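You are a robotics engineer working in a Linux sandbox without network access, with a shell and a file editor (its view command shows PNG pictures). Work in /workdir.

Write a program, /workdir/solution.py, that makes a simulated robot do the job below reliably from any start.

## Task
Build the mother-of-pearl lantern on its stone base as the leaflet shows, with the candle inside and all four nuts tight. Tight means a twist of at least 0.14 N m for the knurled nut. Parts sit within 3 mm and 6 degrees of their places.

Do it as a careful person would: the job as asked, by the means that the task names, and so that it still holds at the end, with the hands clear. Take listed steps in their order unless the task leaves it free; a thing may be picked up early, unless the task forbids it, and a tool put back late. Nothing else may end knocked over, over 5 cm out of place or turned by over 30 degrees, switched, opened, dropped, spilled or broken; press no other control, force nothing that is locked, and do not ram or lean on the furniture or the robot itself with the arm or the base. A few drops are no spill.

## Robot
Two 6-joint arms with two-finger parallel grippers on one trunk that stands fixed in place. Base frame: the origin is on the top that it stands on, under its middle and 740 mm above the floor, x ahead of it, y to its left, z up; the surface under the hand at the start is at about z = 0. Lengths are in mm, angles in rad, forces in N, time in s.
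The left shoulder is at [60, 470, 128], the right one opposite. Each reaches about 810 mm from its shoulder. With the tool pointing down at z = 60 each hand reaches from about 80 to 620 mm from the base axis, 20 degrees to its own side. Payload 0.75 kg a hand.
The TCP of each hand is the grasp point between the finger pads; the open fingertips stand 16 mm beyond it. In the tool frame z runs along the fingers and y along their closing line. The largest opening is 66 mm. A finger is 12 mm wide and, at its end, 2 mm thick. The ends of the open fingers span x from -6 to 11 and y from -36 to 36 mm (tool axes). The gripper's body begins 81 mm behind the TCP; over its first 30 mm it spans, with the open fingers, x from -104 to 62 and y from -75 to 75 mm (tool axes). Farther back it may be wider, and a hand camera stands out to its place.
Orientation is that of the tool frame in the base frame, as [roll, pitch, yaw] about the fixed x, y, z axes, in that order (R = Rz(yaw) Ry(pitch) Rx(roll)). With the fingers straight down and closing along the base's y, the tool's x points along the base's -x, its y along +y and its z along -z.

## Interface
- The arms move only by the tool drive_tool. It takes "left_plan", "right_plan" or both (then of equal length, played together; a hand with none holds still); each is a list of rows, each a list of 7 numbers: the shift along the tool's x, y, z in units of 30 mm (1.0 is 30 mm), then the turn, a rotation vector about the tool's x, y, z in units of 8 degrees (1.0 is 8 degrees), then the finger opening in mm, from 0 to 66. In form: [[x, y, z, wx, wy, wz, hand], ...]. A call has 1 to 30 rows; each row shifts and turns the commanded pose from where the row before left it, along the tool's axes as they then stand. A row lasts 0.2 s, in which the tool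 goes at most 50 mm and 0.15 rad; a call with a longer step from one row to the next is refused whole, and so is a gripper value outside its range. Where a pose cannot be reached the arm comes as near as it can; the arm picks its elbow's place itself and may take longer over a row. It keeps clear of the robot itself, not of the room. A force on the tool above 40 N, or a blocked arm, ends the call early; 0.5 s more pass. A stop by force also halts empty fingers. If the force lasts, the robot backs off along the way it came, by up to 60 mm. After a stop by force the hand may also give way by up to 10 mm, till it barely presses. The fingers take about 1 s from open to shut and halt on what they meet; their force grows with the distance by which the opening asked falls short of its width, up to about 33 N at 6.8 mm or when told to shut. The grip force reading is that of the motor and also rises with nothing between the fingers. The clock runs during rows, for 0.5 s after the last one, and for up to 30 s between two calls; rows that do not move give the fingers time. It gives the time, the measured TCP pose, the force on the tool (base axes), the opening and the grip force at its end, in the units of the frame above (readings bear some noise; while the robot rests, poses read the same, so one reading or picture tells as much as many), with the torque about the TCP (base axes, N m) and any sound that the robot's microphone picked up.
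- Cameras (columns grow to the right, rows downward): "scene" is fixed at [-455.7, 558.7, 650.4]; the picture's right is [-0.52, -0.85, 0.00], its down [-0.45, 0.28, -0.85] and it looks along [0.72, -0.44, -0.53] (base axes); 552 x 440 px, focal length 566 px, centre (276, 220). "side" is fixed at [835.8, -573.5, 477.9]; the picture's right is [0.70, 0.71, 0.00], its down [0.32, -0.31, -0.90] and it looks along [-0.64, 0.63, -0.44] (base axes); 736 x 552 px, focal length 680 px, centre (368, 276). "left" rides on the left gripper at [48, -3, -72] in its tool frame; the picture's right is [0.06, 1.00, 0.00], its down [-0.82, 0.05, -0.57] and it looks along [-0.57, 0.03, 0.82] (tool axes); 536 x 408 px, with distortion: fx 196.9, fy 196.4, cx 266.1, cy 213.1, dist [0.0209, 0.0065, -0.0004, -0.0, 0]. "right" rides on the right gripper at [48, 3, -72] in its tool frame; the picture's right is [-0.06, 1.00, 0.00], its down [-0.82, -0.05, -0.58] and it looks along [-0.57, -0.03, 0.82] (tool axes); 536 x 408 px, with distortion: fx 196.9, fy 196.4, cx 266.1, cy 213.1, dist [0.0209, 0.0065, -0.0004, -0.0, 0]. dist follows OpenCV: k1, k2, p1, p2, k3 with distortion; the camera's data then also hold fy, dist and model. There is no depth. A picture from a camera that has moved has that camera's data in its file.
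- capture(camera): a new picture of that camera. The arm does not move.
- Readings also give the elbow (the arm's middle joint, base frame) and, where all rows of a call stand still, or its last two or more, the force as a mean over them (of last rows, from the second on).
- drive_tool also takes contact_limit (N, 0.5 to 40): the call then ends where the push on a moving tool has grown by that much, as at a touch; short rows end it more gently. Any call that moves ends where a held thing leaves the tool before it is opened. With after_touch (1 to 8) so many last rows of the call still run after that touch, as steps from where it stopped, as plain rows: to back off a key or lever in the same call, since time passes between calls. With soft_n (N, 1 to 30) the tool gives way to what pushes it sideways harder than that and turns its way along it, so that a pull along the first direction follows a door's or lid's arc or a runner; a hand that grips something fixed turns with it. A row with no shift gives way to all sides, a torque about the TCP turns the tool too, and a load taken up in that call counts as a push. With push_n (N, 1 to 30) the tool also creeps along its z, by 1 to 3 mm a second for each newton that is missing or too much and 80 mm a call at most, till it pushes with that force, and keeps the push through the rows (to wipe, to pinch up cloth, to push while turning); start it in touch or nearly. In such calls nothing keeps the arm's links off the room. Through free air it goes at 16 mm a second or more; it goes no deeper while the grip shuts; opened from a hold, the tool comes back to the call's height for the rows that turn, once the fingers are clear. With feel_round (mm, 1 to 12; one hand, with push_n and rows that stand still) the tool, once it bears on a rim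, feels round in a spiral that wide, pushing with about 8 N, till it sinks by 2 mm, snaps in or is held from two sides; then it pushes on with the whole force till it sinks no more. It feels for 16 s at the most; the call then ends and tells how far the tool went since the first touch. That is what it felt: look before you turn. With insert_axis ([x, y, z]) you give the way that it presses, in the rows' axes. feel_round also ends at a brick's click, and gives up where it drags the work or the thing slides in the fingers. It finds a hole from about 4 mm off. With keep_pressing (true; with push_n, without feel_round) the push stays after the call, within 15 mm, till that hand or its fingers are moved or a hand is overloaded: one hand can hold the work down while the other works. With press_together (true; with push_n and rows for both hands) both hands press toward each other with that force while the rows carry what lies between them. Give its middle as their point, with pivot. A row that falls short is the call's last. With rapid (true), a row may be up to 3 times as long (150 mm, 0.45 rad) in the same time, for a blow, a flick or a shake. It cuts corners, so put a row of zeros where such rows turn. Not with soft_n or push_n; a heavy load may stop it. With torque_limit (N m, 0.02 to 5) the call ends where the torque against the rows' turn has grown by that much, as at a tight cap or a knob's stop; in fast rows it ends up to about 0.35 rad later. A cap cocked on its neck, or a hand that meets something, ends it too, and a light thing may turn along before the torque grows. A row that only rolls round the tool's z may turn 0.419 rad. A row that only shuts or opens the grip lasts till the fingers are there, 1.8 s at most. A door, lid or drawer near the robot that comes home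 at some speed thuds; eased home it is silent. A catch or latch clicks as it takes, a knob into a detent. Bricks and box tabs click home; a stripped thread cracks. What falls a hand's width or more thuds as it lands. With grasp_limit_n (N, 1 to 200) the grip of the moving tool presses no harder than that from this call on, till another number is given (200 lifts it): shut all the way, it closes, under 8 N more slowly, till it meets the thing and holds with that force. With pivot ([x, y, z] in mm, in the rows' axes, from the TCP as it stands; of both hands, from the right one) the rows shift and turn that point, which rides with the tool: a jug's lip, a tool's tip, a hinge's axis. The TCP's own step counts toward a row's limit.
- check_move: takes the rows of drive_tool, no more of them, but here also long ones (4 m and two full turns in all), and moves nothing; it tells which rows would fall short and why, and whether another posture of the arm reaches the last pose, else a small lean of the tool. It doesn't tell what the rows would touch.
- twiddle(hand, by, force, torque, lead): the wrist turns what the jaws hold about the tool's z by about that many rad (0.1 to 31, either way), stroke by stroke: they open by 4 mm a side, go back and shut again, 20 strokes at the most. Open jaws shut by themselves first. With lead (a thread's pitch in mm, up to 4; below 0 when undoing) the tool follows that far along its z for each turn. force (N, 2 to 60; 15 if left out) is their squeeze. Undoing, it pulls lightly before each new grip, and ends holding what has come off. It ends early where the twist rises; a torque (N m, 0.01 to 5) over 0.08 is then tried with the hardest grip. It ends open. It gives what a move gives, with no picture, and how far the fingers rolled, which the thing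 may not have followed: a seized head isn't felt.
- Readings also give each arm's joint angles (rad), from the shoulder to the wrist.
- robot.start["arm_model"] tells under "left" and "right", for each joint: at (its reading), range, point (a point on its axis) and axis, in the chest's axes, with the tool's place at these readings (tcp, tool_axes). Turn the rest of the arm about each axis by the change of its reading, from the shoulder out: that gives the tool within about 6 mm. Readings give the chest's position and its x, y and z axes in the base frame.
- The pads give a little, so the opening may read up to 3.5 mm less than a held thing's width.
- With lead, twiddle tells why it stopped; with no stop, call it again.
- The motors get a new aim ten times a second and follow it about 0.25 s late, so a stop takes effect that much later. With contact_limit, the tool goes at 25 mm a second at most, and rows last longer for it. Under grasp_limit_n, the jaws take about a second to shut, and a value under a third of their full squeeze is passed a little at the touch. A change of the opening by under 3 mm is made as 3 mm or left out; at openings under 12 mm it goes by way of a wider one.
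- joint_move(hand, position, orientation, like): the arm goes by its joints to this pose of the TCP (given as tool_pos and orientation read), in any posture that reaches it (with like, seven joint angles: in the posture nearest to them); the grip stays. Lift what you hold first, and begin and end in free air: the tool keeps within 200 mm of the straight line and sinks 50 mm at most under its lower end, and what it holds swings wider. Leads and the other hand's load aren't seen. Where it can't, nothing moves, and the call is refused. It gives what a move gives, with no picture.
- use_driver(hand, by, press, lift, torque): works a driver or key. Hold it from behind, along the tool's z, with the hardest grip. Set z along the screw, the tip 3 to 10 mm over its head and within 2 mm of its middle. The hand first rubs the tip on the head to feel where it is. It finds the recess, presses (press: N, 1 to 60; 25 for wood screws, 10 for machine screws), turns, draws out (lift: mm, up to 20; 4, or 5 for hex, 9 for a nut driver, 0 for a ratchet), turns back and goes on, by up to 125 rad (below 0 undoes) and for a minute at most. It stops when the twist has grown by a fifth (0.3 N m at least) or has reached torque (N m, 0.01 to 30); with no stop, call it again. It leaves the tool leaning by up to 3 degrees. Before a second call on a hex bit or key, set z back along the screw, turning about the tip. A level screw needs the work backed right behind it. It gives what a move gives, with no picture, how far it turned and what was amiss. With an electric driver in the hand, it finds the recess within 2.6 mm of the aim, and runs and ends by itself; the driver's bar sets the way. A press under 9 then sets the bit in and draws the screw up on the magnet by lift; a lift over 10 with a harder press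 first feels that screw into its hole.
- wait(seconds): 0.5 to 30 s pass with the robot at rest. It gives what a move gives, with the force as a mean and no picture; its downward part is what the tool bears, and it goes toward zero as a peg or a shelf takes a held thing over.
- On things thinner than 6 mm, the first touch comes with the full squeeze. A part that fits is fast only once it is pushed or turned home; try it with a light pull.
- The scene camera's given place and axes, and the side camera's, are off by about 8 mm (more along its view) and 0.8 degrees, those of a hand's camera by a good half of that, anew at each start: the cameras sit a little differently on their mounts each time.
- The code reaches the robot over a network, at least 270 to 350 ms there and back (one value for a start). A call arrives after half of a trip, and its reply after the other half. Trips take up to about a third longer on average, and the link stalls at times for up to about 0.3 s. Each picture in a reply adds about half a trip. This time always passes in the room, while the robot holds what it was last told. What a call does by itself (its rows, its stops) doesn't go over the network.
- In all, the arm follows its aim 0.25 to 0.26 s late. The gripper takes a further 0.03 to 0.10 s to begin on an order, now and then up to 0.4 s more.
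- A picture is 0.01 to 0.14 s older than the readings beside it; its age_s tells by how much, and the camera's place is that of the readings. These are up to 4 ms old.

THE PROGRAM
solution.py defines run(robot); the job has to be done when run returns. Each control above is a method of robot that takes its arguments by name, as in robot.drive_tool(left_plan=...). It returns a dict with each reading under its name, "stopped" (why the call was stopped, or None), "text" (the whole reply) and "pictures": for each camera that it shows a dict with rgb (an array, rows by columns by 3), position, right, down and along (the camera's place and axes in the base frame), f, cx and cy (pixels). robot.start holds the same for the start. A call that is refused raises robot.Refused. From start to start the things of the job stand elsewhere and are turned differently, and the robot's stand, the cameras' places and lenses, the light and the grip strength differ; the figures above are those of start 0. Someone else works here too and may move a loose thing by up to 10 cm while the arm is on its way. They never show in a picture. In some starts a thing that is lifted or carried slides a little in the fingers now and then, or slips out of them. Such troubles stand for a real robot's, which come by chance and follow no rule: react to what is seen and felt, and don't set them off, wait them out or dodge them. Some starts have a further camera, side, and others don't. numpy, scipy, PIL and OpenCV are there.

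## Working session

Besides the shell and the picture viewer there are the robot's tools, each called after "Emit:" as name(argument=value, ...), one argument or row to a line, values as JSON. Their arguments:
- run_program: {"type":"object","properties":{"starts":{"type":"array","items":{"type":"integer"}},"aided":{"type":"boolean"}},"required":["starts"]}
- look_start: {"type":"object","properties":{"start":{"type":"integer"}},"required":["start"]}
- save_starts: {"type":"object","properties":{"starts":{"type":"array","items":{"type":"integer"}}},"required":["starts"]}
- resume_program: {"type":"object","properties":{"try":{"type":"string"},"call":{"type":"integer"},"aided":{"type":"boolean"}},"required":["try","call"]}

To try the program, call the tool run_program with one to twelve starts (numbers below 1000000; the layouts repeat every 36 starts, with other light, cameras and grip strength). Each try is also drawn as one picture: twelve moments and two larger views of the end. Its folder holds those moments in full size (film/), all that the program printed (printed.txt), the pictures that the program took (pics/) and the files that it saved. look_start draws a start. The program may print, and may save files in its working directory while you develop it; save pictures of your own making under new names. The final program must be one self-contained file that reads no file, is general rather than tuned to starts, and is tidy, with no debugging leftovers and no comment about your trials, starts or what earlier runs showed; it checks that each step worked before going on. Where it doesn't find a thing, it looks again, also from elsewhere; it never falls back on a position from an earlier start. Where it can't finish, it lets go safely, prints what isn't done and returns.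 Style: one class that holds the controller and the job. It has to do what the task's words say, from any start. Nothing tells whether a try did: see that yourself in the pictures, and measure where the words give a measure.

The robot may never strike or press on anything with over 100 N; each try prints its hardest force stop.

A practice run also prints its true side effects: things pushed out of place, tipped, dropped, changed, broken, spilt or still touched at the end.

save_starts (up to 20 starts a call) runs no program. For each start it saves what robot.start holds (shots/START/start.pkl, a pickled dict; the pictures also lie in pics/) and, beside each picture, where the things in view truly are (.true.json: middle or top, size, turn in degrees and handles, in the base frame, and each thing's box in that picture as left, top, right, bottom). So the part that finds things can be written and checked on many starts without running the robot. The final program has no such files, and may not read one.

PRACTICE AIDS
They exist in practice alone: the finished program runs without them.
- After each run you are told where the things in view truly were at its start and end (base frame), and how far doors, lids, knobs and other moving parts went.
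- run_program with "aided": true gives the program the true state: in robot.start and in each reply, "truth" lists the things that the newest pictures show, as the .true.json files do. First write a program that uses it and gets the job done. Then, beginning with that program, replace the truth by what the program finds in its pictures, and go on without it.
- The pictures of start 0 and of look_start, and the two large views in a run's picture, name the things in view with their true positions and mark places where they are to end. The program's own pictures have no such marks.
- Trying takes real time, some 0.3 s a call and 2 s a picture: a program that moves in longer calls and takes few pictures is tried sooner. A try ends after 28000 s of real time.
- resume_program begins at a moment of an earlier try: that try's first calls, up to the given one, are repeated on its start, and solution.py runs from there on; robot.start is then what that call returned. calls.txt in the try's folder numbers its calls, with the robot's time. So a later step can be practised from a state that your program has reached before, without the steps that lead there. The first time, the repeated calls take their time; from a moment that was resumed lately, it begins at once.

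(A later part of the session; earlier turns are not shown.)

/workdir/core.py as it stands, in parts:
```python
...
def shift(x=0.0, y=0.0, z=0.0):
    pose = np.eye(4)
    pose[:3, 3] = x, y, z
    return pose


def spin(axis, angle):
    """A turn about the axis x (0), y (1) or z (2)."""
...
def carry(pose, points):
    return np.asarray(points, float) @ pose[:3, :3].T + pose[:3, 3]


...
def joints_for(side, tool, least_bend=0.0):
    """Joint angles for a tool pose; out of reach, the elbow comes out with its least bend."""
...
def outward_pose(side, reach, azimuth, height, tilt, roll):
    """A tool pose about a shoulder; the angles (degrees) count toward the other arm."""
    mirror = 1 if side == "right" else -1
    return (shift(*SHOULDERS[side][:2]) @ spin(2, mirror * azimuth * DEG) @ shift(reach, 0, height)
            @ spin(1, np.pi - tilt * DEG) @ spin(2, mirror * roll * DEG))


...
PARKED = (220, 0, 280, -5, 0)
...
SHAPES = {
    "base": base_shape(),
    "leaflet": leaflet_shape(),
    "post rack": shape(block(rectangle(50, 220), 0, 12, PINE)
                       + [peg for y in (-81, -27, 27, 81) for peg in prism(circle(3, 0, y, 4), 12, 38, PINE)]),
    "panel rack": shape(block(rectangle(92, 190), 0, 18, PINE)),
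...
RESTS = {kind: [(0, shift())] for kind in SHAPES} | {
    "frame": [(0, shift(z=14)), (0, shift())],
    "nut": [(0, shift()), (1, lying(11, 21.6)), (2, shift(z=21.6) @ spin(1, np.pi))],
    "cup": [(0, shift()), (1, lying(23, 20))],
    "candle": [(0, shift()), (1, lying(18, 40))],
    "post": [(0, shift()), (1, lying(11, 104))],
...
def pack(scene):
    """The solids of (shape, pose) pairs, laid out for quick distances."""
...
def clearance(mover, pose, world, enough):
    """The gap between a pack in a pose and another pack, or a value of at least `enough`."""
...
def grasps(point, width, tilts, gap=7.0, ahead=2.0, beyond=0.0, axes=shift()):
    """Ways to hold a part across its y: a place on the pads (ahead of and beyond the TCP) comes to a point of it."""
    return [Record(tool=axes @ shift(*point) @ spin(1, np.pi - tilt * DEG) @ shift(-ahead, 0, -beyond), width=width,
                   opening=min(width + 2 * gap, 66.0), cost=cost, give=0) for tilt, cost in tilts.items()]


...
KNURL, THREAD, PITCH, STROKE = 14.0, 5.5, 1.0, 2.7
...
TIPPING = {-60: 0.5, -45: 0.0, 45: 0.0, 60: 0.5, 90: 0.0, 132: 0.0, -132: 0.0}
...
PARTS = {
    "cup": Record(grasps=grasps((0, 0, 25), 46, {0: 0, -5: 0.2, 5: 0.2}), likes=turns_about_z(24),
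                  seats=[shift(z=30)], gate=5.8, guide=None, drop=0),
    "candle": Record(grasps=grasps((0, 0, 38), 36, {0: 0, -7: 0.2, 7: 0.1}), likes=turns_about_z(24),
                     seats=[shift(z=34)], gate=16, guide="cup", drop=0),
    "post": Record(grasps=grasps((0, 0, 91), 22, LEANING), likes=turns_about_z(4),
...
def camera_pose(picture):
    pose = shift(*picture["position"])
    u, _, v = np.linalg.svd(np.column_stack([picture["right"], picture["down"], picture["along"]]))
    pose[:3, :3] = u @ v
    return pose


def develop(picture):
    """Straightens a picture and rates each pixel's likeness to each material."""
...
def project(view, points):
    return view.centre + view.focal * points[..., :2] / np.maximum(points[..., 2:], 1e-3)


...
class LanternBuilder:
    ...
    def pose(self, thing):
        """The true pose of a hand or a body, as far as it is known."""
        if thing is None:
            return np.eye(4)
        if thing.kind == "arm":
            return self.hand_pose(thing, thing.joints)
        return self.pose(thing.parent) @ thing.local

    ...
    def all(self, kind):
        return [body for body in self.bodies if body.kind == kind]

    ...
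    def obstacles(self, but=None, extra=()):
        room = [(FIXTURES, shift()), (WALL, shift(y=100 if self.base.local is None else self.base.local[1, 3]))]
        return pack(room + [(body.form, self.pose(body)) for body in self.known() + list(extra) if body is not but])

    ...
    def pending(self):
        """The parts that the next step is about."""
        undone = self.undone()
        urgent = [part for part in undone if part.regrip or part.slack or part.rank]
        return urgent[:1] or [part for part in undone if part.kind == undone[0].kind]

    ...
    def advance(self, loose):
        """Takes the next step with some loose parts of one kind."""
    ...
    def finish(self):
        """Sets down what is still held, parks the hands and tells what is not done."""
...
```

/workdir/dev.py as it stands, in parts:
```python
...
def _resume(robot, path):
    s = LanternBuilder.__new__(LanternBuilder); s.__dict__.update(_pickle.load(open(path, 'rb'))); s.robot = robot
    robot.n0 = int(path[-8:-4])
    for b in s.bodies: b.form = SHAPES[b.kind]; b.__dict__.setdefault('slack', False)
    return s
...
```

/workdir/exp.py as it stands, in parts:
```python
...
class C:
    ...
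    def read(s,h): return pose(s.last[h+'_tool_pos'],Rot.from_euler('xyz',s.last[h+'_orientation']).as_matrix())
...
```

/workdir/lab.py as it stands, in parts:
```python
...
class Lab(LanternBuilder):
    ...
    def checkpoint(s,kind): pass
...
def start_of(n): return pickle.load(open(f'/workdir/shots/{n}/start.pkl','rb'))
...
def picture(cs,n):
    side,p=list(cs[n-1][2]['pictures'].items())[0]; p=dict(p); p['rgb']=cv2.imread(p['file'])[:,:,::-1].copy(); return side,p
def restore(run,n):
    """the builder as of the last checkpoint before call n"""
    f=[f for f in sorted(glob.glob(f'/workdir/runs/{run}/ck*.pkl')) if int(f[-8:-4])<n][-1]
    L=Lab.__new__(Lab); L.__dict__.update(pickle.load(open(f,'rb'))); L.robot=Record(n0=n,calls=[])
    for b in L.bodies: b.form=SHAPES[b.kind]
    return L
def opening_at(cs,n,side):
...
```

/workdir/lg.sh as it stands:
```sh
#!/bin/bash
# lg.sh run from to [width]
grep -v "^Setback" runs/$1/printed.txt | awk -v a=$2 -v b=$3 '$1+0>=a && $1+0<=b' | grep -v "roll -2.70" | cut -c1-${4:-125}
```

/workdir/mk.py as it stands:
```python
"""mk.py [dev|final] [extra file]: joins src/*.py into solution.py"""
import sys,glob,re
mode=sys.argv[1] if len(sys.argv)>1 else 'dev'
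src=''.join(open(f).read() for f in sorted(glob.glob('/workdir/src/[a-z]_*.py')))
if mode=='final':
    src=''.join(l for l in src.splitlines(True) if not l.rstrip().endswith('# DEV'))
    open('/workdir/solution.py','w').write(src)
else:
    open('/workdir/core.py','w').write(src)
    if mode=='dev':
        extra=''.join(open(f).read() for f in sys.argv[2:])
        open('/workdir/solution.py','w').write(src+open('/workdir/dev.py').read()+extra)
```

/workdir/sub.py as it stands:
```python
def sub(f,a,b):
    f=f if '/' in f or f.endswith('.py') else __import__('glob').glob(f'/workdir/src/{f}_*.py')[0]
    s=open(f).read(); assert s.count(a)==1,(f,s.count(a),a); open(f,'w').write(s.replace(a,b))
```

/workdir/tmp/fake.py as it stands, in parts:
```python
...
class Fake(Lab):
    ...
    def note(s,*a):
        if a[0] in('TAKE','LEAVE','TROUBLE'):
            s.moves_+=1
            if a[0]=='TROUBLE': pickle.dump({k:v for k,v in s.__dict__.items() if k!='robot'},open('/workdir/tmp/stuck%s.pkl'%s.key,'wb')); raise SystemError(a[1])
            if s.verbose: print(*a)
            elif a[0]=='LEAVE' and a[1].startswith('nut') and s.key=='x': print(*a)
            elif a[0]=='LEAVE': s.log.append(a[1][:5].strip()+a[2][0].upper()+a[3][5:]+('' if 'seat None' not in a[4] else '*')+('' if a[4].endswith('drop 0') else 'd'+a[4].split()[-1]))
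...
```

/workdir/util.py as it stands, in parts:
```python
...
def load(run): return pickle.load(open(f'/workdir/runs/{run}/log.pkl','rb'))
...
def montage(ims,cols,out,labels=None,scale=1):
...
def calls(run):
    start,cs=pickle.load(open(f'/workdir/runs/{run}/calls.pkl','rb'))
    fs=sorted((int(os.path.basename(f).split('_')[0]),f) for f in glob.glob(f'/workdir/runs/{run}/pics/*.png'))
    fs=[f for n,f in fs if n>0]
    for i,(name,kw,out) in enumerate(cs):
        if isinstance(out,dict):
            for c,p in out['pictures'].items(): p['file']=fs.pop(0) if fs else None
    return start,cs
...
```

```bash
cd /workdir && for d in runs/018_start*; do echo $d $(grep "LEAVE panel" $d/printed.txt | awk '{printf "%s%s/d%s ", $5,$7,$NF}'); done; diff tmp/src_018/b_shapes.py src/b_shapes.py | grep -i -A3 -B3 panel | head -60; grep -n "drop" tmp/src_018/g_planning.py tmp/src_018/h_handling.py
```

```text
runs/018_start36 left-0/d10 left-6/d6 left12/d8 left25/d0 right-0/d10
runs/018_start39 left22/d0 left24/d0 left23/d0 left24/d0 left23/d0 left23/d16 left35/d0 left37/d0 left37/d0 left37/d0 left37/d0 left38/d0 left37/d0
runs/018_start40 left23/d0 left24/d0 left23/d0 left23/d0 left23/d0 left23/d0 left25/d0 left24/d16 left36/d0 right-5/d6 left23/d0 right-7/d6 left23/d0 right-7/d6
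runs/018_start41 left-7/d8 left-0/d10 left12/d8 left24/d0 left26/d0 right-0/d12
runs/018_start42 left-1/d10 left-6/d4 left23/d0 left23/d0 right-6/d6 left-1/d0 right-7/d6
runs/018_start44 left24/d0 left13/d8 left-6/d6 left13/d10 left35/d0 right1/d10
runs/018_start45 left-7/d6 left13/d10 left23/d0 right-5/d4 left25/d0 right-7/d6
runs/018_start47 left-6/d4 left-6/d4 left23/d0 left27/d0 right-6/d4 left-1/d0 right-6/d6
runs/018_start48 left-7/d4 left-6/d4 left-6/d4 left-7/d6
runs/018_start49 left-6/d4 left-0/d10 left11/d6 left36/d0 left36/d0 left38/d0 right-0/d10
runs/018_start51 left1/d12 left-6/d4 left11/d30 left23/d0 right-1/d10
runs/018_start58 left-6/d2 left13/d10 left23/d14 left13/d0 right-6/d6
>     "cup": [(0, shift()), (1, lying(23, 20))],
>     "candle": [(0, shift()), (1, lying(18, 40))],
>     "post": [(0, shift()), (1, lying(11, 104))],
>     "panel": [(2, shift(0, 20, 2) @ spin(0, np.pi / 2))],
>     "pane": [(2, shift(0, 29, 2) @ spin(0, np.pi / 2))],
> }
> ON_END = {"panel": lying(36, 40), "pane": lying(36, 58)}
191d207
< 
234c250
--
251a268
> TIPPING = {-60: 0.5, -45: 0.0, 45: 0.0, 60: 0.5, 90: 0.0, 132: 0.0, -132: 0.0}
262,263c279,282
<     "panel": Record(grasps=grasps((0, 0, 42), 4, {0: 0, -6: 0.1, 12: 0.3, 24: 0.6, 36: 1.5, 48: 2.5}, 8), likes=turns_about_z(2),
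<                     seats=[turn @ shift(0, 44, DECK) for turn in turns_about_z(4)], gate=POST_TOP - DECK, guide="post", drop=30),
---
>     "panel": Record(grasps=[grasp for tilt in (0, -6, 12, 24, 36, 48)
>                             for grasp in grasps((min(tilt * 0.7, 10), 0, 42), 4, {tilt: abs(tilt) / 30}, 8)],
>                     likes=turns_about_z(2), seats=[turn @ shift(0, 44, DECK) for turn in turns_about_z(4)],
>                     gate=POST_TOP - DECK, guide="post", drop=48),
--
>     "nut": grasps((0, 0, KNURL), 22, TIPPING, beyond=11),
> } | {kind: grasps((-22, 0, height - 12), 4, {45: 0}, 8, beyond=6)
>      + grasps((0, 0, 52), height, TIPPING, beyond=17, axes=inv(ON_END[kind]) @ spin(2, np.pi / 2))
>      for kind, height in (("panel", 40), ("pane", 58))}
tmp/src_018/g_planning.py:43:            for drop in range(0, 1 + rules.drop * seated, 2):
tmp/src_018/g_planning.py:45:                for z in np.arange(drop, station.rise + 12, 12):
tmp/src_018/g_planning.py:47:                total = station.cost + cost + (8 - room) ** 2 / 16 + drop / 4
tmp/src_018/g_planning.py:49:                    best = Record(arm=arm, grasp=grasp, station=station, like=like, drop=drop, cost=total)
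tmp/src_018/h_handling.py:94:        end = hold.drop or -2
tmp/src_018/h_handling.py:115:                if hold.drop and miss()[2, 3] < 30:
tmp/src_018/h_handling.py:127:            self.locate(part, station.parent, goal(), [0.7, 0.7, 0.5 + hold.drop / 2, 0.5, 0.5, 1])
```

```bash
cd /workdir && cat tmp/lefts.py; python tmp/lefts.py 018 | head -40
```

```text
import re,glob,numpy as np,sys,collections
D=collections.defaultdict(list)
for run in sorted(glob.glob('/workdir/runs/%s_*'%sys.argv[1])):
    cur=None
    for l in open(run+'/printed.txt'):
        if ' LEAVE ' in l: cur=[]; k=l.split()[2]+(' stop' if 'seat None' in l else ''); D[k].append((run[-2:]+':'+l.split()[0],cur))
        elif re.match(r' *\d+ left \(',l): cur.append([float(x) for x in re.findall(r'-?\d+\.\d+',l)])
for k,v in D.items():
    v=[(n,np.array(c)) for n,c in v if c]
    sh=np.array([c[:,6].max() for n,c in v]); lat=np.array([np.hypot(*c[-1,:2]) for n,c in v]); z=np.array([c[-1,2] for n,c in v]); tl=np.array([np.hypot(*c[-1,3:5]) for n,c in v])
    print('%-12s n %2d share'%(k,len(v)),np.sort(sh)[:4],'med %.2f'%np.median(sh),'lat max %.1f z %.1f..%.1f tilt %.1f'%(lat.max(),z.min(),z.max(),tl.max()),v[sh.argmin()][0],v[abs(z).argmax()][0])
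nut stop     n 13 share [0.56 0.65 0.75 0.76] med 0.86 lat max 4.0 z 0.0..0.0 tilt 0.0 58:842 36:65
cup          n 12 share [0.56 0.57 0.57 0.59] med 0.60 lat max 0.9 z -0.1..1.2 tilt 0.9 41:88 48:64
candle       n 12 share [0.5  0.59 0.59 0.6 ] med 0.61 lat max 1.6 z -1.2..-0.5 tilt 0.4 40:106 44:116
post         n 48 share [0.43 0.43 0.44 0.45] med 0.54 lat max 0.5 z -0.1..0.1 tilt 0.4 40:126 36:161
post stop    n 13 share [0.57 0.58 0.62 0.62] med 0.64 lat max 1.6 z 0.0..0.0 tilt 0.0 39:232 36:215
panel        n 45 share [0.35 0.42 0.46 0.47] med 0.60 lat max 0.9 z -7.1..1.9 tilt 0.4 58:383 58:383
panel stop   n 28 share [0.34 0.38 0.42 0.44] med 0.53 lat max 1.2 z -0.4..1.0 tilt 0.9 40:307 47:376
pane         n 44 share [0.6  0.62 0.66 0.68] med 0.89 lat max 1.0 z -0.6..1.0 tilt 0.7 42:584 40:704
frame        n 11 share [0.63 0.65 0.67 0.67] med 0.68 lat max 1.1 z 0.1..0.6 tilt 0.3 47:699 42:685
nut          n 39 share [0.58 0.7  0.71 0.72] med 0.83 lat max 1.0 z 5.0..7.5 tilt 10.1 51:662 58:866
cowl         n  9 share [0.46 0.52 0.58 0.61] med 0.61 lat max 1.3 z -0.4..-0.0 tilt 0.2 40:1308 40:1308
cup stop     n  3 share [0.5  0.52 0.66] med 0.52 lat max 1.7 z 0.0..0.0 tilt 0.0 39:64 39:64
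candle stop  n  1 share [0.57] med 0.57 lat max 1.3 z 0.0..0.0 tilt 0.0 39:109 39:109
cowl stop    n  1 share [0.71] med 0.71 lat max 0.6 z 0.0..0.0 tilt 0.0 40:1284 40:1284
pane stop    n  1 share [0.65] med 0.65 lat max 0.4 z 0.2..0.2 tilt 0.6 48:490 48:490
```

```bash
cd /workdir && sleep 200; cat /tmp/bash_jobs.1000/3a0db14360fa/stdout | grep -v "^   " | awk '{print $1,$(NF-5),$(NF-3),$NF}' | tr '\n' ';'; cat > tmp/fallen.py <<'EOF'
import sys; sys.path[:0]=['/workdir','/workdir/tmp']
from fake import *
def trial(lay,kind,restno,seed,verbose=False):
    rng=np.random.default_rng(seed)
    L=Fake(start_of(0)); L.key='x%d'%seed; L.verbose=verbose; L.rows=L.moves_=0; L.log=[]
    for b in L.bodies:
        if b.name in lay: b.local=lay[b.name]
    for a in L.arms.values(): a.joints=joints_for(a.side,outward_pose(a.side,*PARKED))
    # all earlier kinds seated
    for k in PARTS:
        if k==kind: break
        for i,b in enumerate(L.all(k)): b.parent,b.local,b.seat=L.base,PARTS[k].seats[i],i
    parts=L.all(kind)
    n0=rng.integers(len(parts))
    for i,b in enumerate(parts[1:1+n0]): b.parent,b.local,b.seat=L.base,PARTS[kind].seats[i],i
    p=parts[0]; rank,rest=RESTS[kind][restno]
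    home=L.pose(p)[:2,3]
    while True:
        xy=home+rng.uniform(-90,90,2) if rng.random()<0.5 else rng.uniform([120,-350],[450,350])
        T=shift(*xy)@spin(2,rng.uniform(0,6.28))@rest
        if clearance(pack([(p.form,shift())]),T,L.obstacles(p),5)>=5: break
    p.parent,p.local,p.rank=None,T,rank
    t=time.time(); steps=0
    try:
        while p.seat is None and steps<14:
            L.advance([p]); steps+=1
        r='ok' if p.seat is not None else 'LOOP'
    except (RuntimeError,SystemError) as e: r=str(e)
    return '%s at %s yaw %.0f: %s steps %d %.0fs  '%(kind,T[:2,3].round(),np.degrees(np.arctan2(T[1,2],T[0,2])),r,steps,time.time()-t)+' '.join(L.log)
if __name__=='__main__':
    lays=list(pickle.load(open('/workdir/tmp/layouts.pkl','rb')).values())
    kind,restno=sys.argv[1],int(sys.argv[2])
    for seed in range(int(sys.argv[3]),int(sys.argv[4])):
        print(seed,trial(lays[seed%len(lays)],kind,restno,seed,len(sys.argv)>5),flush=True)
EOF
echo; timeout 300 python tmp/fallen.py nut 1 0 16
```

```text
009_start1 ok 50 45s;009_start10 ok 44 28s;009_start12 ok 46 48s;009_start15 ok 42 27s;009_start18 ok 48 28s;009_start2 ok 44 25s;009_start23 ok 46 33s;009_start29 ok 44 28s;009_start3 ok 50 37s;009_start5 ok 46 32s;009_start7 ok 48 36s;009_start9 ok 46 35s;018_start36 ok 44 36s;018_start39 ok 50 37s;018_start40 ok 48 35s;018_start41 ok 46 31s;018_start42 ok 46 37s;018_start44 ok 46 35s;018_start45 ok 46 32s;018_start47 ok 46 34s;018_start48 ok 46 45s;018_start49 ok 44 21s;018_start51 ok 42 22s;018_start58 ok 50 30s;
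0 nut at [ 131. -144.] yaw -67: ok steps 4 2s  nut 1R-45* nut 1R0
1 nut at [172. 304.] yaw 112: ok steps 6 7s  nut 1L90* nut 1R-45* nut 1L0
2 nut at [ 184. -322.] yaw 99: ok steps 4 2s  nut 1R45* nut 1L-0
3 nut at [ 204. -106.] yaw 34: ok steps 6 4s  nut 1R-132* nut 1R45* nut 1L0
4 nut at [ 451. -287.] yaw -141: ok steps 6 7s  nut 1R90* nut 1R45* nut 1L0
5 nut at [ 280. -154.] yaw 19: no hand can bring a nut to its place steps 0 0s  
6 nut at [423. -43.] yaw -5: no hand can bring a nut to its place steps 0 0s  
7 nut at [119. 235.] yaw -73: ok steps 4 4s  nut 1R-45* nut 1L0
8 nut at [ 269. -439.] yaw 38: ok steps 4 3s  nut 1R60* nut 1R0
9 nut at [479.  88.] yaw -102: no hand can bring a nut to its place steps 0 0s  
10 nut at [ 522. -339.] yaw -175: no hand can bring a nut to its place steps 0 0s  
11 nut at [ 312. -466.] yaw 53: ok steps 4 4s  nut 1R-45* nut 1R0
12 nut at [ 189. -233.] yaw 126: ok steps 4 2s  nut 1L-45* nut 1L0
13 nut at [ 313. -342.] yaw -32: ok steps 6 5s  nut 1R132* nut 1L-45* nut 1R0
14 nut at [ 255. -163.] yaw -129: no hand can bring a nut to its place steps 0 0s  
15 nut at [ 243. -314.] yaw -154: ok steps 6 5s  nut 1R-132* nut 1R60* nut 1L-0
```

```bash
cd /workdir && python - <<'EOF'
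from sub import sub
sub('b','''    "nut": grasps((0, 0, KNURL), 22, TIPPING, beyond=11),
''','''    "nut": grasps((0, 0, KNURL), 22, TIPPING, beyond=11)
    + grasps((0, 0, 0), 21.6, {0: 1.0}, beyond=9, axes=shift(z=10.8) @ spin(0, np.pi / 2)),
''')
EOF
python mk.py core; (timeout 500 python tmp/fallen.py nut 1 0 16;  timeout 300 python tmp/fallen.py nut 2 0 8) > tmp/f1.txt 2>&1 & (timeout 300 python tmp/fallen.py post 1 0 12; timeout 200 python tmp/fallen.py candle 1 0 6; timeout 200 python tmp/fallen.py cup 1 0 4) > tmp/f2.txt 2>&1; wait; cat tmp/f1.txt tmp/f2.txt
```

```text
0 nut at [ 131. -144.] yaw -67: ok steps 4 2s  nut 1R-45* nut 1R0
1 nut at [172. 304.] yaw 112: ok steps 6 6s  nut 1L-25* nut 1L-45* nut 1L0
2 nut at [ 184. -322.] yaw 99: ok steps 4 2s  nut 1R45* nut 1L-0
3 nut at [ 204. -106.] yaw 34: ok steps 6 6s  nut 1L-55* nut 1L45* nut 1L0
4 nut at [ 451. -287.] yaw -141: ok steps 6 8s  nut 1R90* nut 1R45* nut 1L0
5 nut at [ 280. -154.] yaw 19: ok steps 6 7s  nut 1R60* nut 1L45* nut 1R-0
6 nut at [423. -43.] yaw -5: no hand can bring a nut to its place steps 0 0s  
7 nut at [119. 235.] yaw -73: ok steps 4 4s  nut 1R-45* nut 1L0
8 nut at [ 269. -439.] yaw 38: ok steps 4 3s  nut 1R60* nut 1R0
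9 nut at [479.  88.] yaw -102: ok steps 6 7s  nut 1L63* nut 1R-45* nut 1L-0
10 nut at [ 522. -339.] yaw -175: ok steps 6 6s  nut 1R68* nut 1R-45* nut 1R0
11 nut at [ 312. -466.] yaw 53: ok steps 4 4s  nut 1R-45* nut 1R0
12 nut at [ 189. -233.] yaw 126: ok steps 4 2s  nut 1L-45* nut 1L0
13 nut at [ 313. -342.] yaw -32: ok steps 6 5s  nut 1R132* nut 1L-45* nut 1R0
14 nut at [ 255. -163.] yaw -129: no hand can bring a nut to its place steps 0 0s  
15 nut at [ 243. -314.] yaw -154: ok steps 6 6s  nut 1R72* nut 1R-45* nut 1L-0
0 nut at [ 135. -154.] yaw -67: no hand can bring a nut to its place steps 0 0s  
1 nut at [168. 314.] yaw 112: no hand can bring a nut to its place steps 0 0s  
2 nut at [ 182. -311.] yaw 99: no hand can bring a nut to its place steps 0 0s  
3 nut at [ 213. -100.] yaw 34: no hand can bring a nut to its place steps 0 0s  
4 nut at [ 442. -293.] yaw -141: no hand can bring a nut to its place steps 0 0s  
5 nut at [ 290. -150.] yaw 19: no hand can bring a nut to its place steps 0 0s  
6 nut at [434. -44.] yaw -5: no hand can bring a nut to its place steps 0 0s  
7 nut at [122. 225.] yaw -73: no hand can bring a nut to its place steps 0 0s  
0 post at [ 239. -343.] yaw 146: ok steps 2 0s  postR45
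1 post at [187. 266.] yaw 112: no hand can bring a post to its place steps 0 0s  
2 post at [436. 146.] yaw 114: ok steps 2 1s  postL-60
3 post at [ 271. -242.] yaw -122: ok steps 4 3s  postR90* postL-45
4 post at [193. 126.] yaw -106: ok steps 2 1s  postL45
5 post at [183. 203.] yaw 132: ok steps 2 0s  postL-60
6 post at [146. 106.] yaw -87: ok steps 2 0s  postL60
7 post at [107. 275.] yaw -73: ok steps 2 0s  postL45
8 post at [ 192. -235.] yaw -60: ok steps 2 1s  postR-45
9 post at [228. 117.] yaw 101: no hand can bring a post to its place steps 0 0s  
10 post at [158. 233.] yaw 81: ok steps 2 0s  postL-60
11 post at [170. 354.] yaw -119: ok steps 2 1s  postL45
0 candle at [ 189. -323.] yaw 6: ok steps 4 3s  candlR-45* candlR0
1 candle at [241. 531.] yaw 147: ok steps 6 5s  candlL90* candlR-45* candlL0
2 candle at [267. 660.] yaw 33: ok steps 4 3s  candlL45* candlL0
3 candle at [466. 424.] yaw -151: ok steps 4 2s  candlL60* candlL0
4 candle at [235. 194.] yaw 63: no hand can bring a candle to its place steps 0 0s  
5 candle at [391.  -9.] yaw 103: no hand can bring a candle to its place steps 0 0s  
0 cup at [ 199. -322.] yaw 6: ok steps 4 2s  cup 1R-45* cup 1R0
1 cup at [147. 204.] yaw 147: ok steps 4 3s  cup 1L-45* cup 1L0
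2 cup at [277. 565.] yaw 33: ok steps 6 6s  cup 1L90* cup 1R-45* cup 1L-0
3 cup at [223. 461.] yaw -151: ok steps 6 5s  cup 1L132* cup 1R-45* cup 1L-0
```

```bash
cd /workdir && python - <<'EOF'
from sub import sub
sub('b','''    "nut": grasps((0, 0, KNURL), 22, TIPPING, beyond=11)
''','''    "nut": grasps((0, 0, 12), 22, TIPPING, beyond=11)
''')
EOF
python mk.py core; timeout 300 python tmp/fallen.py nut 2 0 5; ./lg.sh 018_start49 860 960 200 | head -60; ls runs/018_start49/ck08* runs/018_start49/ck09*
```

```text
0 nut at [ 135. -154.] yaw -67: ok steps 6 7s  nut 1L-132* nut 1R-45* nut 1R0
1 nut at [168. 314.] yaw 112: ok steps 6 6s  nut 1L-132* nut 1L45* nut 1L0
2 nut at [ 182. -311.] yaw 99: ok steps 6 4s  nut 1R-132* nut 1R-45* nut 1L0
3 nut at [ 213. -100.] yaw 34: ok steps 6 6s  nut 1L-132* nut 1R45* nut 1L0
4 nut at [ 442. -293.] yaw -141: ok steps 6 6s  nut 1R-132* nut 1R-45* nut 1L0
 863 take miss [-0.6 -0.5 -0.1] [ 0.1  0.2 -0. ] share 0.57
 864 gripped 33.0 of 35.0 33.0
 866 held (0.5 -0.5 -1.2 | -0.1 0.2 0.0) share 0.57
 866 LEAVE frame 1 right tilt 0 [333.  -3. 135.] seat 0 q [ 1.1   0.61  0.91  0.05  1.6  -0.41] cost 0.0 drop 0
 871   to 23.5: (0.2 -0.6 21.6 | 0.0 0.3 0.1) share 0.60 (0.0 0.0 0.0 | 0.0 -0.0 0.0)
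 873   to 13.5: (0.4 0.3 16.5 | -0.2 -0.3 -0.1) share 0.63 (0.0 0.0 0.0 | 0.0 -0.0 0.0)
 875   wiggle 13.5: (0.1 0.1 13.4 | 0.1 -0.1 -0.1) share 0.60 (0.0 0.0 0.0 | 0.0 -0.0 -0.0)
 877   to -2.0: (0.3 0.1 9.0 | -0.4 -0.0 -0.1) share 0.62 (0.3 0.0 0.0 | 0.1 -1.3 -0.1)
 879   wiggle -2.0: (-0.4 -0.9 4.1 | -0.2 3.4 0.1) share 0.64 (0.8 0.0 0.1 | 0.1 -3.9 -0.2)
 881   to 26.5: (-0.9 -0.9 27.1 | 0.2 3.8 -0.3) share 0.63 (0.8 0.1 0.2 | 0.2 -3.9 -0.3)
 881 TROUBLE the frame has slid in the fingers
 881 LEAVE frame 1 right tilt 4 [332.  -3. 135.] seat 0 q [ 1.1   0.54  1.03  0.08  1.49 -0.43] cost 0.0 drop 0
 886   to 23.5: (-0.6 -0.0 22.2 | -0.0 0.3 -0.1) share 0.63 (0.0 -0.0 0.0 | 0.0 -0.0 -0.0)
 888   to 13.5: (-0.5 -0.1 14.3 | -0.1 0.2 -0.0) share 0.62 (0.0 -0.0 -0.0 | -0.0 -0.0 -0.0)
 890   to -2.0: (-0.5 -0.1 1.1 | -0.2 -0.3 0.2) share 0.66 (-0.0 -0.0 -0.0 | -0.0 0.0 0.1)
 893 left (-0.0 -0.6 0.1 | 0.1 -0.1 0.1) share 0.73
 893 TAKE nut 1 right tilt 0 [ 248. -182.    0.] seat None q [ 0.98  0.17  2.09  0.05  0.87 -0.02] cost 0.0 drop 0
 896 discover nut 1 [ 185. -140.    0.] worth 0.60 [0.3]
 899 discover nut 1 [ 172. -134.    0.] worth 0.28 [0.73]
 899 TROUBLE the nut was not where it had been
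 899 TAKE nut 1 right tilt 0 [ 174. -134.    0.] seat None q [ 1.23  0.2   2.04  0.05  0.89 -0.03] cost 0.0 drop 0
 904 take miss [0.2 0.9 0.6] [-0.1  0.1 -0.2] share 0.36
 905 gripped 24.3 of 22.0 32.9
 906 TROUBLE the fingers did not get the nut
 910 discover nut 1 [ 172. -131.    0.] worth 0.52 [0.77]
 910 TAKE nut 1 right tilt 0 [ 173. -134.    0.] seat None q [ 1.23  0.2   2.04  0.05  0.89 -0.03] cost 0.0 drop 0
 915 take miss [-0.3 -0.5  0.1] [-0.1  0.  -0.2] share 0.42
 916 gripped 24.3 of 22.0 32.8
 917 TROUBLE the fingers did not get the nut
 921 discover nut 1 [ 176. -133.    0.] worth 0.51 [0.85]
 921 TAKE nut 1 right tilt 0 [ 174. -133.    0.] seat None q [ 1.23  0.2   2.04  0.05  0.89 -0.03] cost 0.0 drop 0
 924 discover nut 1 [ 176. -133.    0.] worth 0.50 [0.39]
 924 TROUBLE the nut was not where it had been
 924 TAKE nut 1 right tilt 0 [ 177. -133.    0.] seat None q [ 1.23  0.2   2.04  0.05  0.89 -0.04] cost 0.0 drop 0
 929 take miss [-1.  -0.1  0. ] [-0.2 -0.2  0. ] share 0.48
 930 gripped 24.3 of 22.0 32.7
 931 TROUBLE the fingers did not get the nut
 935 discover nut 1 [ 176. -131.    0.] worth 0.50 [0.77]
 935 TAKE nut 1 right tilt 0 [ 177. -133.    0.] seat None q [ 1.22  0.2   2.04  0.05  0.89 -0.04] cost 0.0 drop 0
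 940 take miss [-0.6 -0.3  0.3] [-0.1 -0.1 -0.2] share 0.49
 941 gripped 24.3 of 22.0 33.1
 942 TROUBLE the fingers did not get the nut
 946 discover nut 1 [ 180. -131.    0.] worth 0.50 [0.83]
 946 TAKE nut 1 right tilt 0 [ 178. -133.    0.] seat None q [ 1.22  0.2   2.04  0.05  0.89 -0.04] cost 0.0 drop 0
 951 take miss [-0.1 -0.6 -0.2] [-0.1 -0.1 -0.1] share 0.32
 952 gripped 24.3 of 22.0 33.2
 953 TROUBLE the fingers did not get the nut
runs/018_start49/ck0800.pkl
runs/018_start49/ck0823.pkl
runs/018_start49/ck0834.pkl
runs/018_start49/ck0856.pkl
runs/018_start49/ck0866.pkl
runs/018_start49/ck0881.pkl
runs/018_start49/ck0893.pkl
runs/018_start49/ck0899.pkl
runs/018_start49/ck0906.pkl
runs/018_start49/ck0910.pkl
runs/018_start49/ck0917.pkl
runs/018_start49/ck0921.pkl
runs/018_start49/ck0924.pkl
runs/018_start49/ck0931.pkl
runs/018_start49/ck0935.pkl
runs/018_start49/ck0942.pkl
runs/018_start49/ck0946.pkl
```

```bash
cd /workdir && cat mkres.py sub.py lg.sh; python - <<'EOF'
s=open('dev.py').read()
s=s.replace("b.__dict__.setdefault('slack', False)","b.__dict__.setdefault('slack', False); b.__dict__.setdefault('rank', 0)\n    s.__dict__.setdefault('stands', []); s.__dict__.setdefault('setbacks', 0)")
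open('dev.py','w').write(s)
s=open('lab.py').read()
s=s.replace("    for b in L.bodies: b.form=SHAPES[b.kind]\n","    for b in L.bodies: b.form=SHAPES[b.kind]; b.__dict__.setdefault('rank',0)\n    L.__dict__.setdefault('stands', []); L.__dict__.setdefault('setbacks', 0)\n")
open('lab.py','w').write(s)
EOF
sed -n 888,897p runs/018_start49/calls.txt | cut -c1-150
```

```text
"""mkres.py run call extra.py : solution that resumes from the checkpoint at that call"""
import sys,base64,zlib,os
run,n=sys.argv[1],int(sys.argv[2])
data=base64.b85encode(zlib.compress(open(f'runs/{run}/ck{n:04d}.pkl','rb').read())).decode()
body=open(sys.argv[3]).read() if len(sys.argv)>3 else "def go(s): s.build()\n"
open('tmp/_res.py','w').write(f'''
def main(robot):
    import base64, zlib
    open('ck{n:04d}.pkl','wb').write(zlib.decompress(base64.b85decode({data!r})))
    go(_resume(robot,'ck{n:04d}.pkl'))
'''+body)
os.system('python mk.py dev tmp/_res.py')
def sub(f,a,b):
    f=f if '/' in f or f.endswith('.py') else __import__('glob').glob(f'/workdir/src/{f}_*.py')[0]
    s=open(f).read(); assert s.count(a)==1,(f,s.count(a),a); open(f,'w').write(s.replace(a,b))
#!/bin/bash
# lg.sh run from to [width]
grep -v "^Setback" runs/$1/printed.txt | awk -v a=$2 -v b=$3 '$1+0>=a && $1+0<=b' | grep -v "roll -2.70" | cut -c1-${4:-125}
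888 1640.4 s capture
889 1643.1 s drive_tool
890 1643.4 s capture
891 1645.2 s drive_tool
892 1647.6 s drive_tool
893 1647.9 s capture
894 1650.0 s joint_move
895 1654.8 s drive_tool
896 1655.2 s capture
897 1656.5 s joint_move
```

```bash
cd /workdir && cat > tmp/go1.py <<'EOF'
def go(s):
    n = s.all("nut")[0]
    s.stands = []
    for _ in range(14):
        s.checkpoint(None)
        try:
            s.advance(s.pending())
        except Trouble as t:
            s.note("TROUBLE", t); s.setbacks += 1
        if n.seat is not None and not n.slack: break
    s.finish()
EOF
python mkres.py 018_start49 893 tmp/go1.py
```

```text
(no output)
```

Emit:
resume_program(
  try="018_start49",
  call=893,
)

```text
start 49: the program ran to its end; ended at 2084 s after 220 calls; force stops 0; side effects: none; picture: runs/019_start49/film.png
truly, at the start (base frame, mm): candle cup middle [61.0, 155.0, 10.0], turned 61.0 degrees; pillar candle middle [412.0, 470.0, 20.0], turned -2.0 degrees; corner post middle [261.0, 347.0, 64.0], turned -92.0 degrees; corner post middle [259.0, 293.0, 64.0], turned -92.0 degrees; corner post middle [257.0, 239.0, 64.0], turned -92.0 degrees; corner post middle [255.0, 185.0, 64.0], turned -92.0 degrees; carved panel middle [376.0, 311.0, 25.0], turned 4.0 degrees; carved panel middle [379.0, 265.0, 25.0], turned 4.0 degrees; carved panel middle [382.0, 219.0, 25.0], turned 4.0 degrees; carved panel middle [385.0, 173.0, 25.0], turned 4.0 degrees; shell pane middle [394.0, -174.0, 34.0], turned -17.0 degrees; shell pane middle [381.0, -218.0, 34.0], turned -17.0 degrees; shell pane middle [368.0, -262.0, 34.0], turned -17.0 degrees; shell pane middle [354.0, -306.0, 34.0], turned -17.0 degrees; top frame middle [320.0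, -420.0, 19.0], turned -90.0 degrees; copper cowl middle [259.0, 439.0, 26.0], turned 94.0 degrees
truly, at the end (base frame, mm): candle cup middle [334.0, -3.0, 40.0], turned 62.0 degrees; pillar candle middle [334.0, -3.0, 54.0], turned -91.0 degrees; corner post middle [289.0, 40.0, 83.0], turned -178.0 degrees; corner post middle [377.0, 43.0, 83.0], turned -178.0 degrees; corner post middle [380.0, -45.0, 83.0], turned -179.0 degrees; corner post middle [291.0, -48.0, 83.0], turned -88.0 degrees; carved panel middle [333.0, 42.0, 56.0], turned 2.0 degrees; carved panel middle [290.0, -3.0, 56.0], turned -88.0 degrees; carved panel middle [378.0, -2.0, 56.0], turned -89.0 degrees; carved panel middle [336.0, -47.0, 56.0], turned -178.0 degrees; shell pane middle [334.0, 41.0, 105.0], turned 1.0 degrees; shell pane middle [379.0, -2.0, 105.0], turned 92.0 degrees; shell pane middle [335.0, -46.0, 105.0], turned 1.0 degrees; shell pane middle [290.0, -4.0, 105.0], turned 91.0 degrees; top frame middle [335.0, -3.0, 140.0], turned 2.0 degrees; copper cowl middle [259.0, 439.0, 26.0], turned 94.0 degrees
[ 172. -132.    0.] seat None q [ 1.24  0.2   2.04  0.06  0.89 -0.03] cost 0.0 drop 0
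1080 confirm 0.361227452173497 0.361227452173497
1080 TROUBLE the nut is not where it was
1089 discover nut 1 [ 172. -132.    0.] rank 0 worth 0.59 [0.77, 0.79, 0.75]
1089 discover nut 1 [ 179. -140.   11.] rank 1 worth 0.66 [0.68, 0.56, 0.74]
1089 discover nut 1 [ 175. -130.   22.] rank 2 worth 0.61 [0.51, 0.69, 0.54]
1098 discover nut 1 [ 170. -130.    0.] rank 0 worth 0.80 [0.63, 0.5, 0.4]
1098 discover nut 1 [ 160. -131.   11.] rank 1 worth 0.75 [0.34, 0.44, 0.28]
1098 discover nut 1 [ 173. -131.   22.] rank 2 worth 0.82 [0.47, 0.47, 0.44]
1098 TAKE nut 3 right tilt 0 [ 217. -421.    0.] seat None q [ 0.29 -0.37  2.71  0.05  0.8   0.08] cost 0.6 drop 0
1101 confirm 0.9946754638577745 0.9946754638577745
1103 take miss [ 0.  -0.8  0.8] [ 0.1  0.2 -0.1] share 1.02
1104 gripped 20.5 of 22.0 33.2
1106 held (-0.7 -0.0 -0.6 | -0.1 0.2 -0.0) share 0.68
Not in place: nut, nut, nut, cowl.
calls 220 cpu 17
```

```bash
cd /workdir; ./lg.sh 019_start49 0 2000 150 | grep -v "roll\|nut at" | head -70
```

```text
 893 TAKE nut 1 right tilt 0 [ 248. -182.    0.] seat None q [ 0.98  0.17  2.09  0.05  0.87 -0.02] cost 0.0 drop 0
 896 confirm 0.01707354052536336 0.01707354052536336
 896 TROUBLE the nut is not where it was
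 905 discover nut 1 [ 172. -134.    0.] rank 0 worth 0.54 [0.82, 0.56, 0.53]
 905 discover nut 1 [ 161. -135.   11.] rank 1 worth 0.71 [0.89, 0.58, 0.44]
 905 discover nut 1 [ 172. -133.   22.] rank 2 worth 0.51 [0.69, 0.59, 0.57]
 914 discover nut 1 [ 171. -131.    0.] rank 0 worth 0.74 [0.57, 0.5, 0.55]
 914 discover nut 1 [ 180. -123.   11.] rank 1 worth 0.74 [0.47, 0.52, 0.42]
 914 discover nut 1 [ 174. -129.   22.] rank 2 worth 0.74 [0.6, 0.47, 0.42]
 914 TAKE nut 1 right tilt 0 [ 171. -131.    0.] seat None q [ 1.24  0.2   2.04  0.05  0.89 -0.02] cost 0.0 drop 0
 917 confirm 0.3295918657705425 0.3295918657705425
 917 TROUBLE the nut is not where it was
 926 discover nut 1 [ 172. -133.    0.] rank 0 worth 0.62 [0.79, 0.82, 0.69]
 926 discover nut 1 [ 178. -141.   11.] rank 1 worth 0.69 [0.73, 0.7, 0.5]
 926 discover nut 1 [ 174. -130.   22.] rank 2 worth 0.62 [0.64, 0.73, 0.51]
 935 discover nut 1 [ 171. -131.    0.] rank 0 worth 0.80 [0.64, 0.47, 0.57]
 935 discover nut 1 [ 178. -122.   11.] rank 1 worth 0.81 [0.56, 0.64, 0.35]
 935 discover nut 1 [ 173. -131.   22.] rank 2 worth 0.80 [0.43, 0.41, 0.5]
 935 TAKE nut 1 right tilt 0 [ 171. -131.    0.] seat None q [ 1.24  0.2   2.04  0.05  0.89 -0.02] cost 0.0 drop 0
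 938 confirm 0.3888155847464435 0.3888155847464435
 938 TROUBLE the nut is not where it was
 947 discover nut 1 [ 172. -133.    0.] rank 0 worth 0.61 [0.81, 0.77, 0.83]
 947 discover nut 1 [ 168. -122.   11.] rank 1 worth 0.61 [0.75, 0.76, 0.49]
 947 discover nut 1 [ 175. -131.   22.] rank 2 worth 0.61 [0.53, 0.6, 0.58]
 956 discover nut 1 [ 171. -131.    0.] rank 0 worth 0.81 [0.63, 0.54, 0.5]
 956 discover nut 1 [ 183. -127.   11.] rank 1 worth 0.74 [0.38, 0.45, 0.19]
 956 discover nut 1 [ 173. -131.   22.] rank 2 worth 0.81 [0.48, 0.54, 0.48]
 956 TAKE nut 1 right tilt 0 [ 171. -131.    0.] seat None q [ 1.24  0.2   2.04  0.05  0.89 -0.02] cost 0.0 drop 0
 959 confirm 0.3486869363518603 0.3486869363518603
 959 TROUBLE the nut is not where it was
 968 discover nut 1 [ 172. -133.    0.] rank 0 worth 0.62 [0.78, 0.75, 0.75]
 968 discover nut 1 [ 177. -140.   11.] rank 1 worth 0.70 [0.77, 0.7, 0.56]
 968 discover nut 1 [ 175. -131.   22.] rank 2 worth 0.63 [0.54, 0.55, 0.53]
 977 discover nut 1 [ 171. -131.    0.] rank 0 worth 0.80 [0.65, 0.47, 0.47]
 977 discover nut 1 [ 161. -129.   11.] rank 1 worth 0.74 [0.38, 0.32, 0.29]
 977 discover nut 1 [ 173. -130.   22.] rank 2 worth 0.83 [0.43, 0.43, 0.4]
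 977 TAKE nut 2 right tilt 0 [ 174. -321.    0.] seat None q [ 0.91 -0.29  2.64  0.05  0.78 -0.09] cost 0.2 drop 0
 980 confirm 0.8344537068568623 0.8344537068568623
 982 take miss [ 1.   0.6 -0.2] [-0.1  0.  -0.4] share 0.87
 983 gripped 20.5 of 22.0 33.0
 985 held (-1.3 -0.1 -0.8 | -0.0 -0.1 0.0) share 0.65
 985 LEAVE nut 2 right tilt -0 [376. -47. 145.] seat 1 q [ 0.92  0.64  0.81  0.06  1.68 -0.08] cost 0.5 drop 0
 990   to 13.5: (-0.5 0.9 14.0 | -0.0 0.5 -0.2) share 0.52 (-0.0 0.0 -0.1 | -0.1 -0.3 0.0)
 992   to 4.0: (0.1 0.3 6.5 | -0.3 0.2 -0.1) share 0.53 (0.1 0.1 -0.4 | -0.2 0.2 -0.0)
 996   pulled (1.2 0.2 4.7 | -0.5 -1.3 51.2)
 999 left (0.3 0.2 5.9 | 0.1 0.1 149.8) share 0.98
1076   tight at 0.3, twist 0.270 base (334.8 -6.1 0.0 | 0.0 0.0 1.0)
1077 TAKE nut 1 right tilt 0 [ 172. -132.    0.] seat None q [ 1.24  0.2   2.04  0.06  0.89 -0.03] cost 0.0 drop 0
1080 confirm 0.361227452173497 0.361227452173497
1080 TROUBLE the nut is not where it was
1089 discover nut 1 [ 172. -132.    0.] rank 0 worth 0.59 [0.77, 0.79, 0.75]
1089 discover nut 1 [ 179. -140.   11.] rank 1 worth 0.66 [0.68, 0.56, 0.74]
1089 discover nut 1 [ 175. -130.   22.] rank 2 worth 0.61 [0.51, 0.69, 0.54]
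1098 discover nut 1 [ 170. -130.    0.] rank 0 worth 0.80 [0.63, 0.5, 0.4]
1098 discover nut 1 [ 160. -131.   11.] rank 1 worth 0.75 [0.34, 0.44, 0.28]
1098 discover nut 1 [ 173. -131.   22.] rank 2 worth 0.82 [0.47, 0.47, 0.44]
1098 TAKE nut 3 right tilt 0 [ 217. -421.    0.] seat None q [ 0.29 -0.37  2.71  0.05  0.8   0.08] cost 0.6 drop 0
1101 confirm 0.9946754638577745 0.9946754638577745
1103 take miss [ 0.  -0.8  0.8] [ 0.1  0.2 -0.1] share 1.02
1104 gripped 20.5 of 22.0 33.2
1106 held (-0.7 -0.0 -0.6 | -0.1 0.2 -0.0) share 0.68
Not in place: nut, nut, nut, cowl.
calls 220 cpu 17                                                                                                                                      
```

```bash
cd /workdir && ls runs/019_start49/pics | head -20; cat ov.py; cat util.py
```

```text
1000_right.json
1000_right.png
1003_right.json
1003_right.png
1006_right.json
1006_right.png
1009_right.json
1009_right.png
1013_right.json
1013_right.png
1016_right.json
1016_right.png
1019_right.json
1019_right.png
1022_right.json
1022_right.png
1025_right.json
1025_right.png
1028_right.json
1028_right.png
"""ov.py run n1 n2 ... [crop=x0,y0,x1,y1] [cols=3] [scale=..]: montage of overlays (or raw pictures with raw=1)"""
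import sys,glob; sys.path.insert(0,'/workdir')
from util import *
run=sys.argv[1]; ns=[a for a in sys.argv[2:] if '=' not in a]; o=dict(a.split('=') for a in sys.argv[2:] if '=' in a)
x0,y0,x1,y1=map(int,o.get('crop','0,0,536,408').split(','))
ims=[]
for n in ns:
    if o.get('raw'): im=cv2.resize(cv2.imread(calls(run)[1][int(n)-1][2]['pictures'].popitem()[1]['file']),None,fx=2,fy=2,interpolation=cv2.INTER_CUBIC)
    else: im=cv2.imread(f'/workdir/runs/{run}/o{int(n):04d}.jpg')
    ims.append(im[2*y0:2*y1,2*x0:2*x1])
cols=int(o.get('cols',min(3,len(ims)))); sc=float(o.get('scale',min(1.5,1500/cols/ims[0].shape[1])))
montage(ims,cols,'/workdir/tmp/a.jpg',ns,sc)
import pickle, cv2, numpy as np
def load(run): return pickle.load(open(f'/workdir/runs/{run}/log.pkl','rb'))
def pics(run): return [e for e in load(run) if e['kind']=='pic']
def bgr(e): return np.ascontiguousarray(e['pic']['rgb'][:,:,::-1])
def montage(ims,cols,out,labels=None,scale=1):
    ims=[i.copy() for i in ims]
    if scale!=1: ims=[cv2.resize(i,None,fx=scale,fy=scale,interpolation=cv2.INTER_CUBIC if scale>1 else cv2.INTER_AREA) for i in ims]
    H=max(i.shape[0] for i in ims); W=max(i.shape[1] for i in ims)
    ims=[cv2.copyMakeBorder(i,0,H-i.shape[0],0,W-i.shape[1],cv2.BORDER_CONSTANT) for i in ims]
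    if labels is not None:
        for i,l in zip(ims,labels): cv2.putText(i,str(l),(4,16),0,0.55,(0,255,255),1,cv2.LINE_AA)
    while len(ims)%cols: ims.append(np.zeros_like(ims[0]))
    cv2.imwrite(out,np.vstack([np.hstack(ims[r:r+cols]) for r in range(0,len(ims),cols)]))
import glob,os
def calls(run):
    start,cs=pickle.load(open(f'/workdir/runs/{run}/calls.pkl','rb'))
    fs=sorted((int(os.path.basename(f).split('_')[0]),f) for f in glob.glob(f'/workdir/runs/{run}/pics/*.png'))
    fs=[f for n,f in fs if n>0]
    for i,(name,kw,out) in enumerate(cs):
        if isinstance(out,dict):
            for c,p in out['pictures'].items(): p['file']=fs.pop(0) if fs else None
    return start,cs
def shots(run):
    out=[]
    for name,kw,r in calls(run)[1]:
        if name=='capture':
            p=dict(r['pictures'][kw['camera']]); p['rgb']=np.ascontiguousarray(cv2.imread(p['file'])[:,:,::-1]); out.append((kw['camera'],p))
    return out
```

```bash
cd /workdir && python - <<'EOF'
import sys; sys.path.insert(0,'/workdir')
from lab import *
start,cs=calls('019_start49')
ims=[];labs=[]
for n in (899,902,905,908,911,914,917,935):
    side,p=picture(cs,n-893)
    v=develop(p); c=carry(inv(camera_pose(p)),[[172,-132,10]])[0]; u=project(v,c).astype(int)
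    im=np.clip(v.rgb[:,:,::-1],0,255).astype(np.uint8); im=cv2.copyMakeBorder(im,60,60,60,60,0)
    ims.append(im[u[1]+25:u[1]+95,u[0]+25:u[0]+95]); labs.append('%d d%.0f'%(n,c[2]))
montage(ims,4,'tmp/a.jpg',labs,5)
EOF
```

```text
(no output)
```

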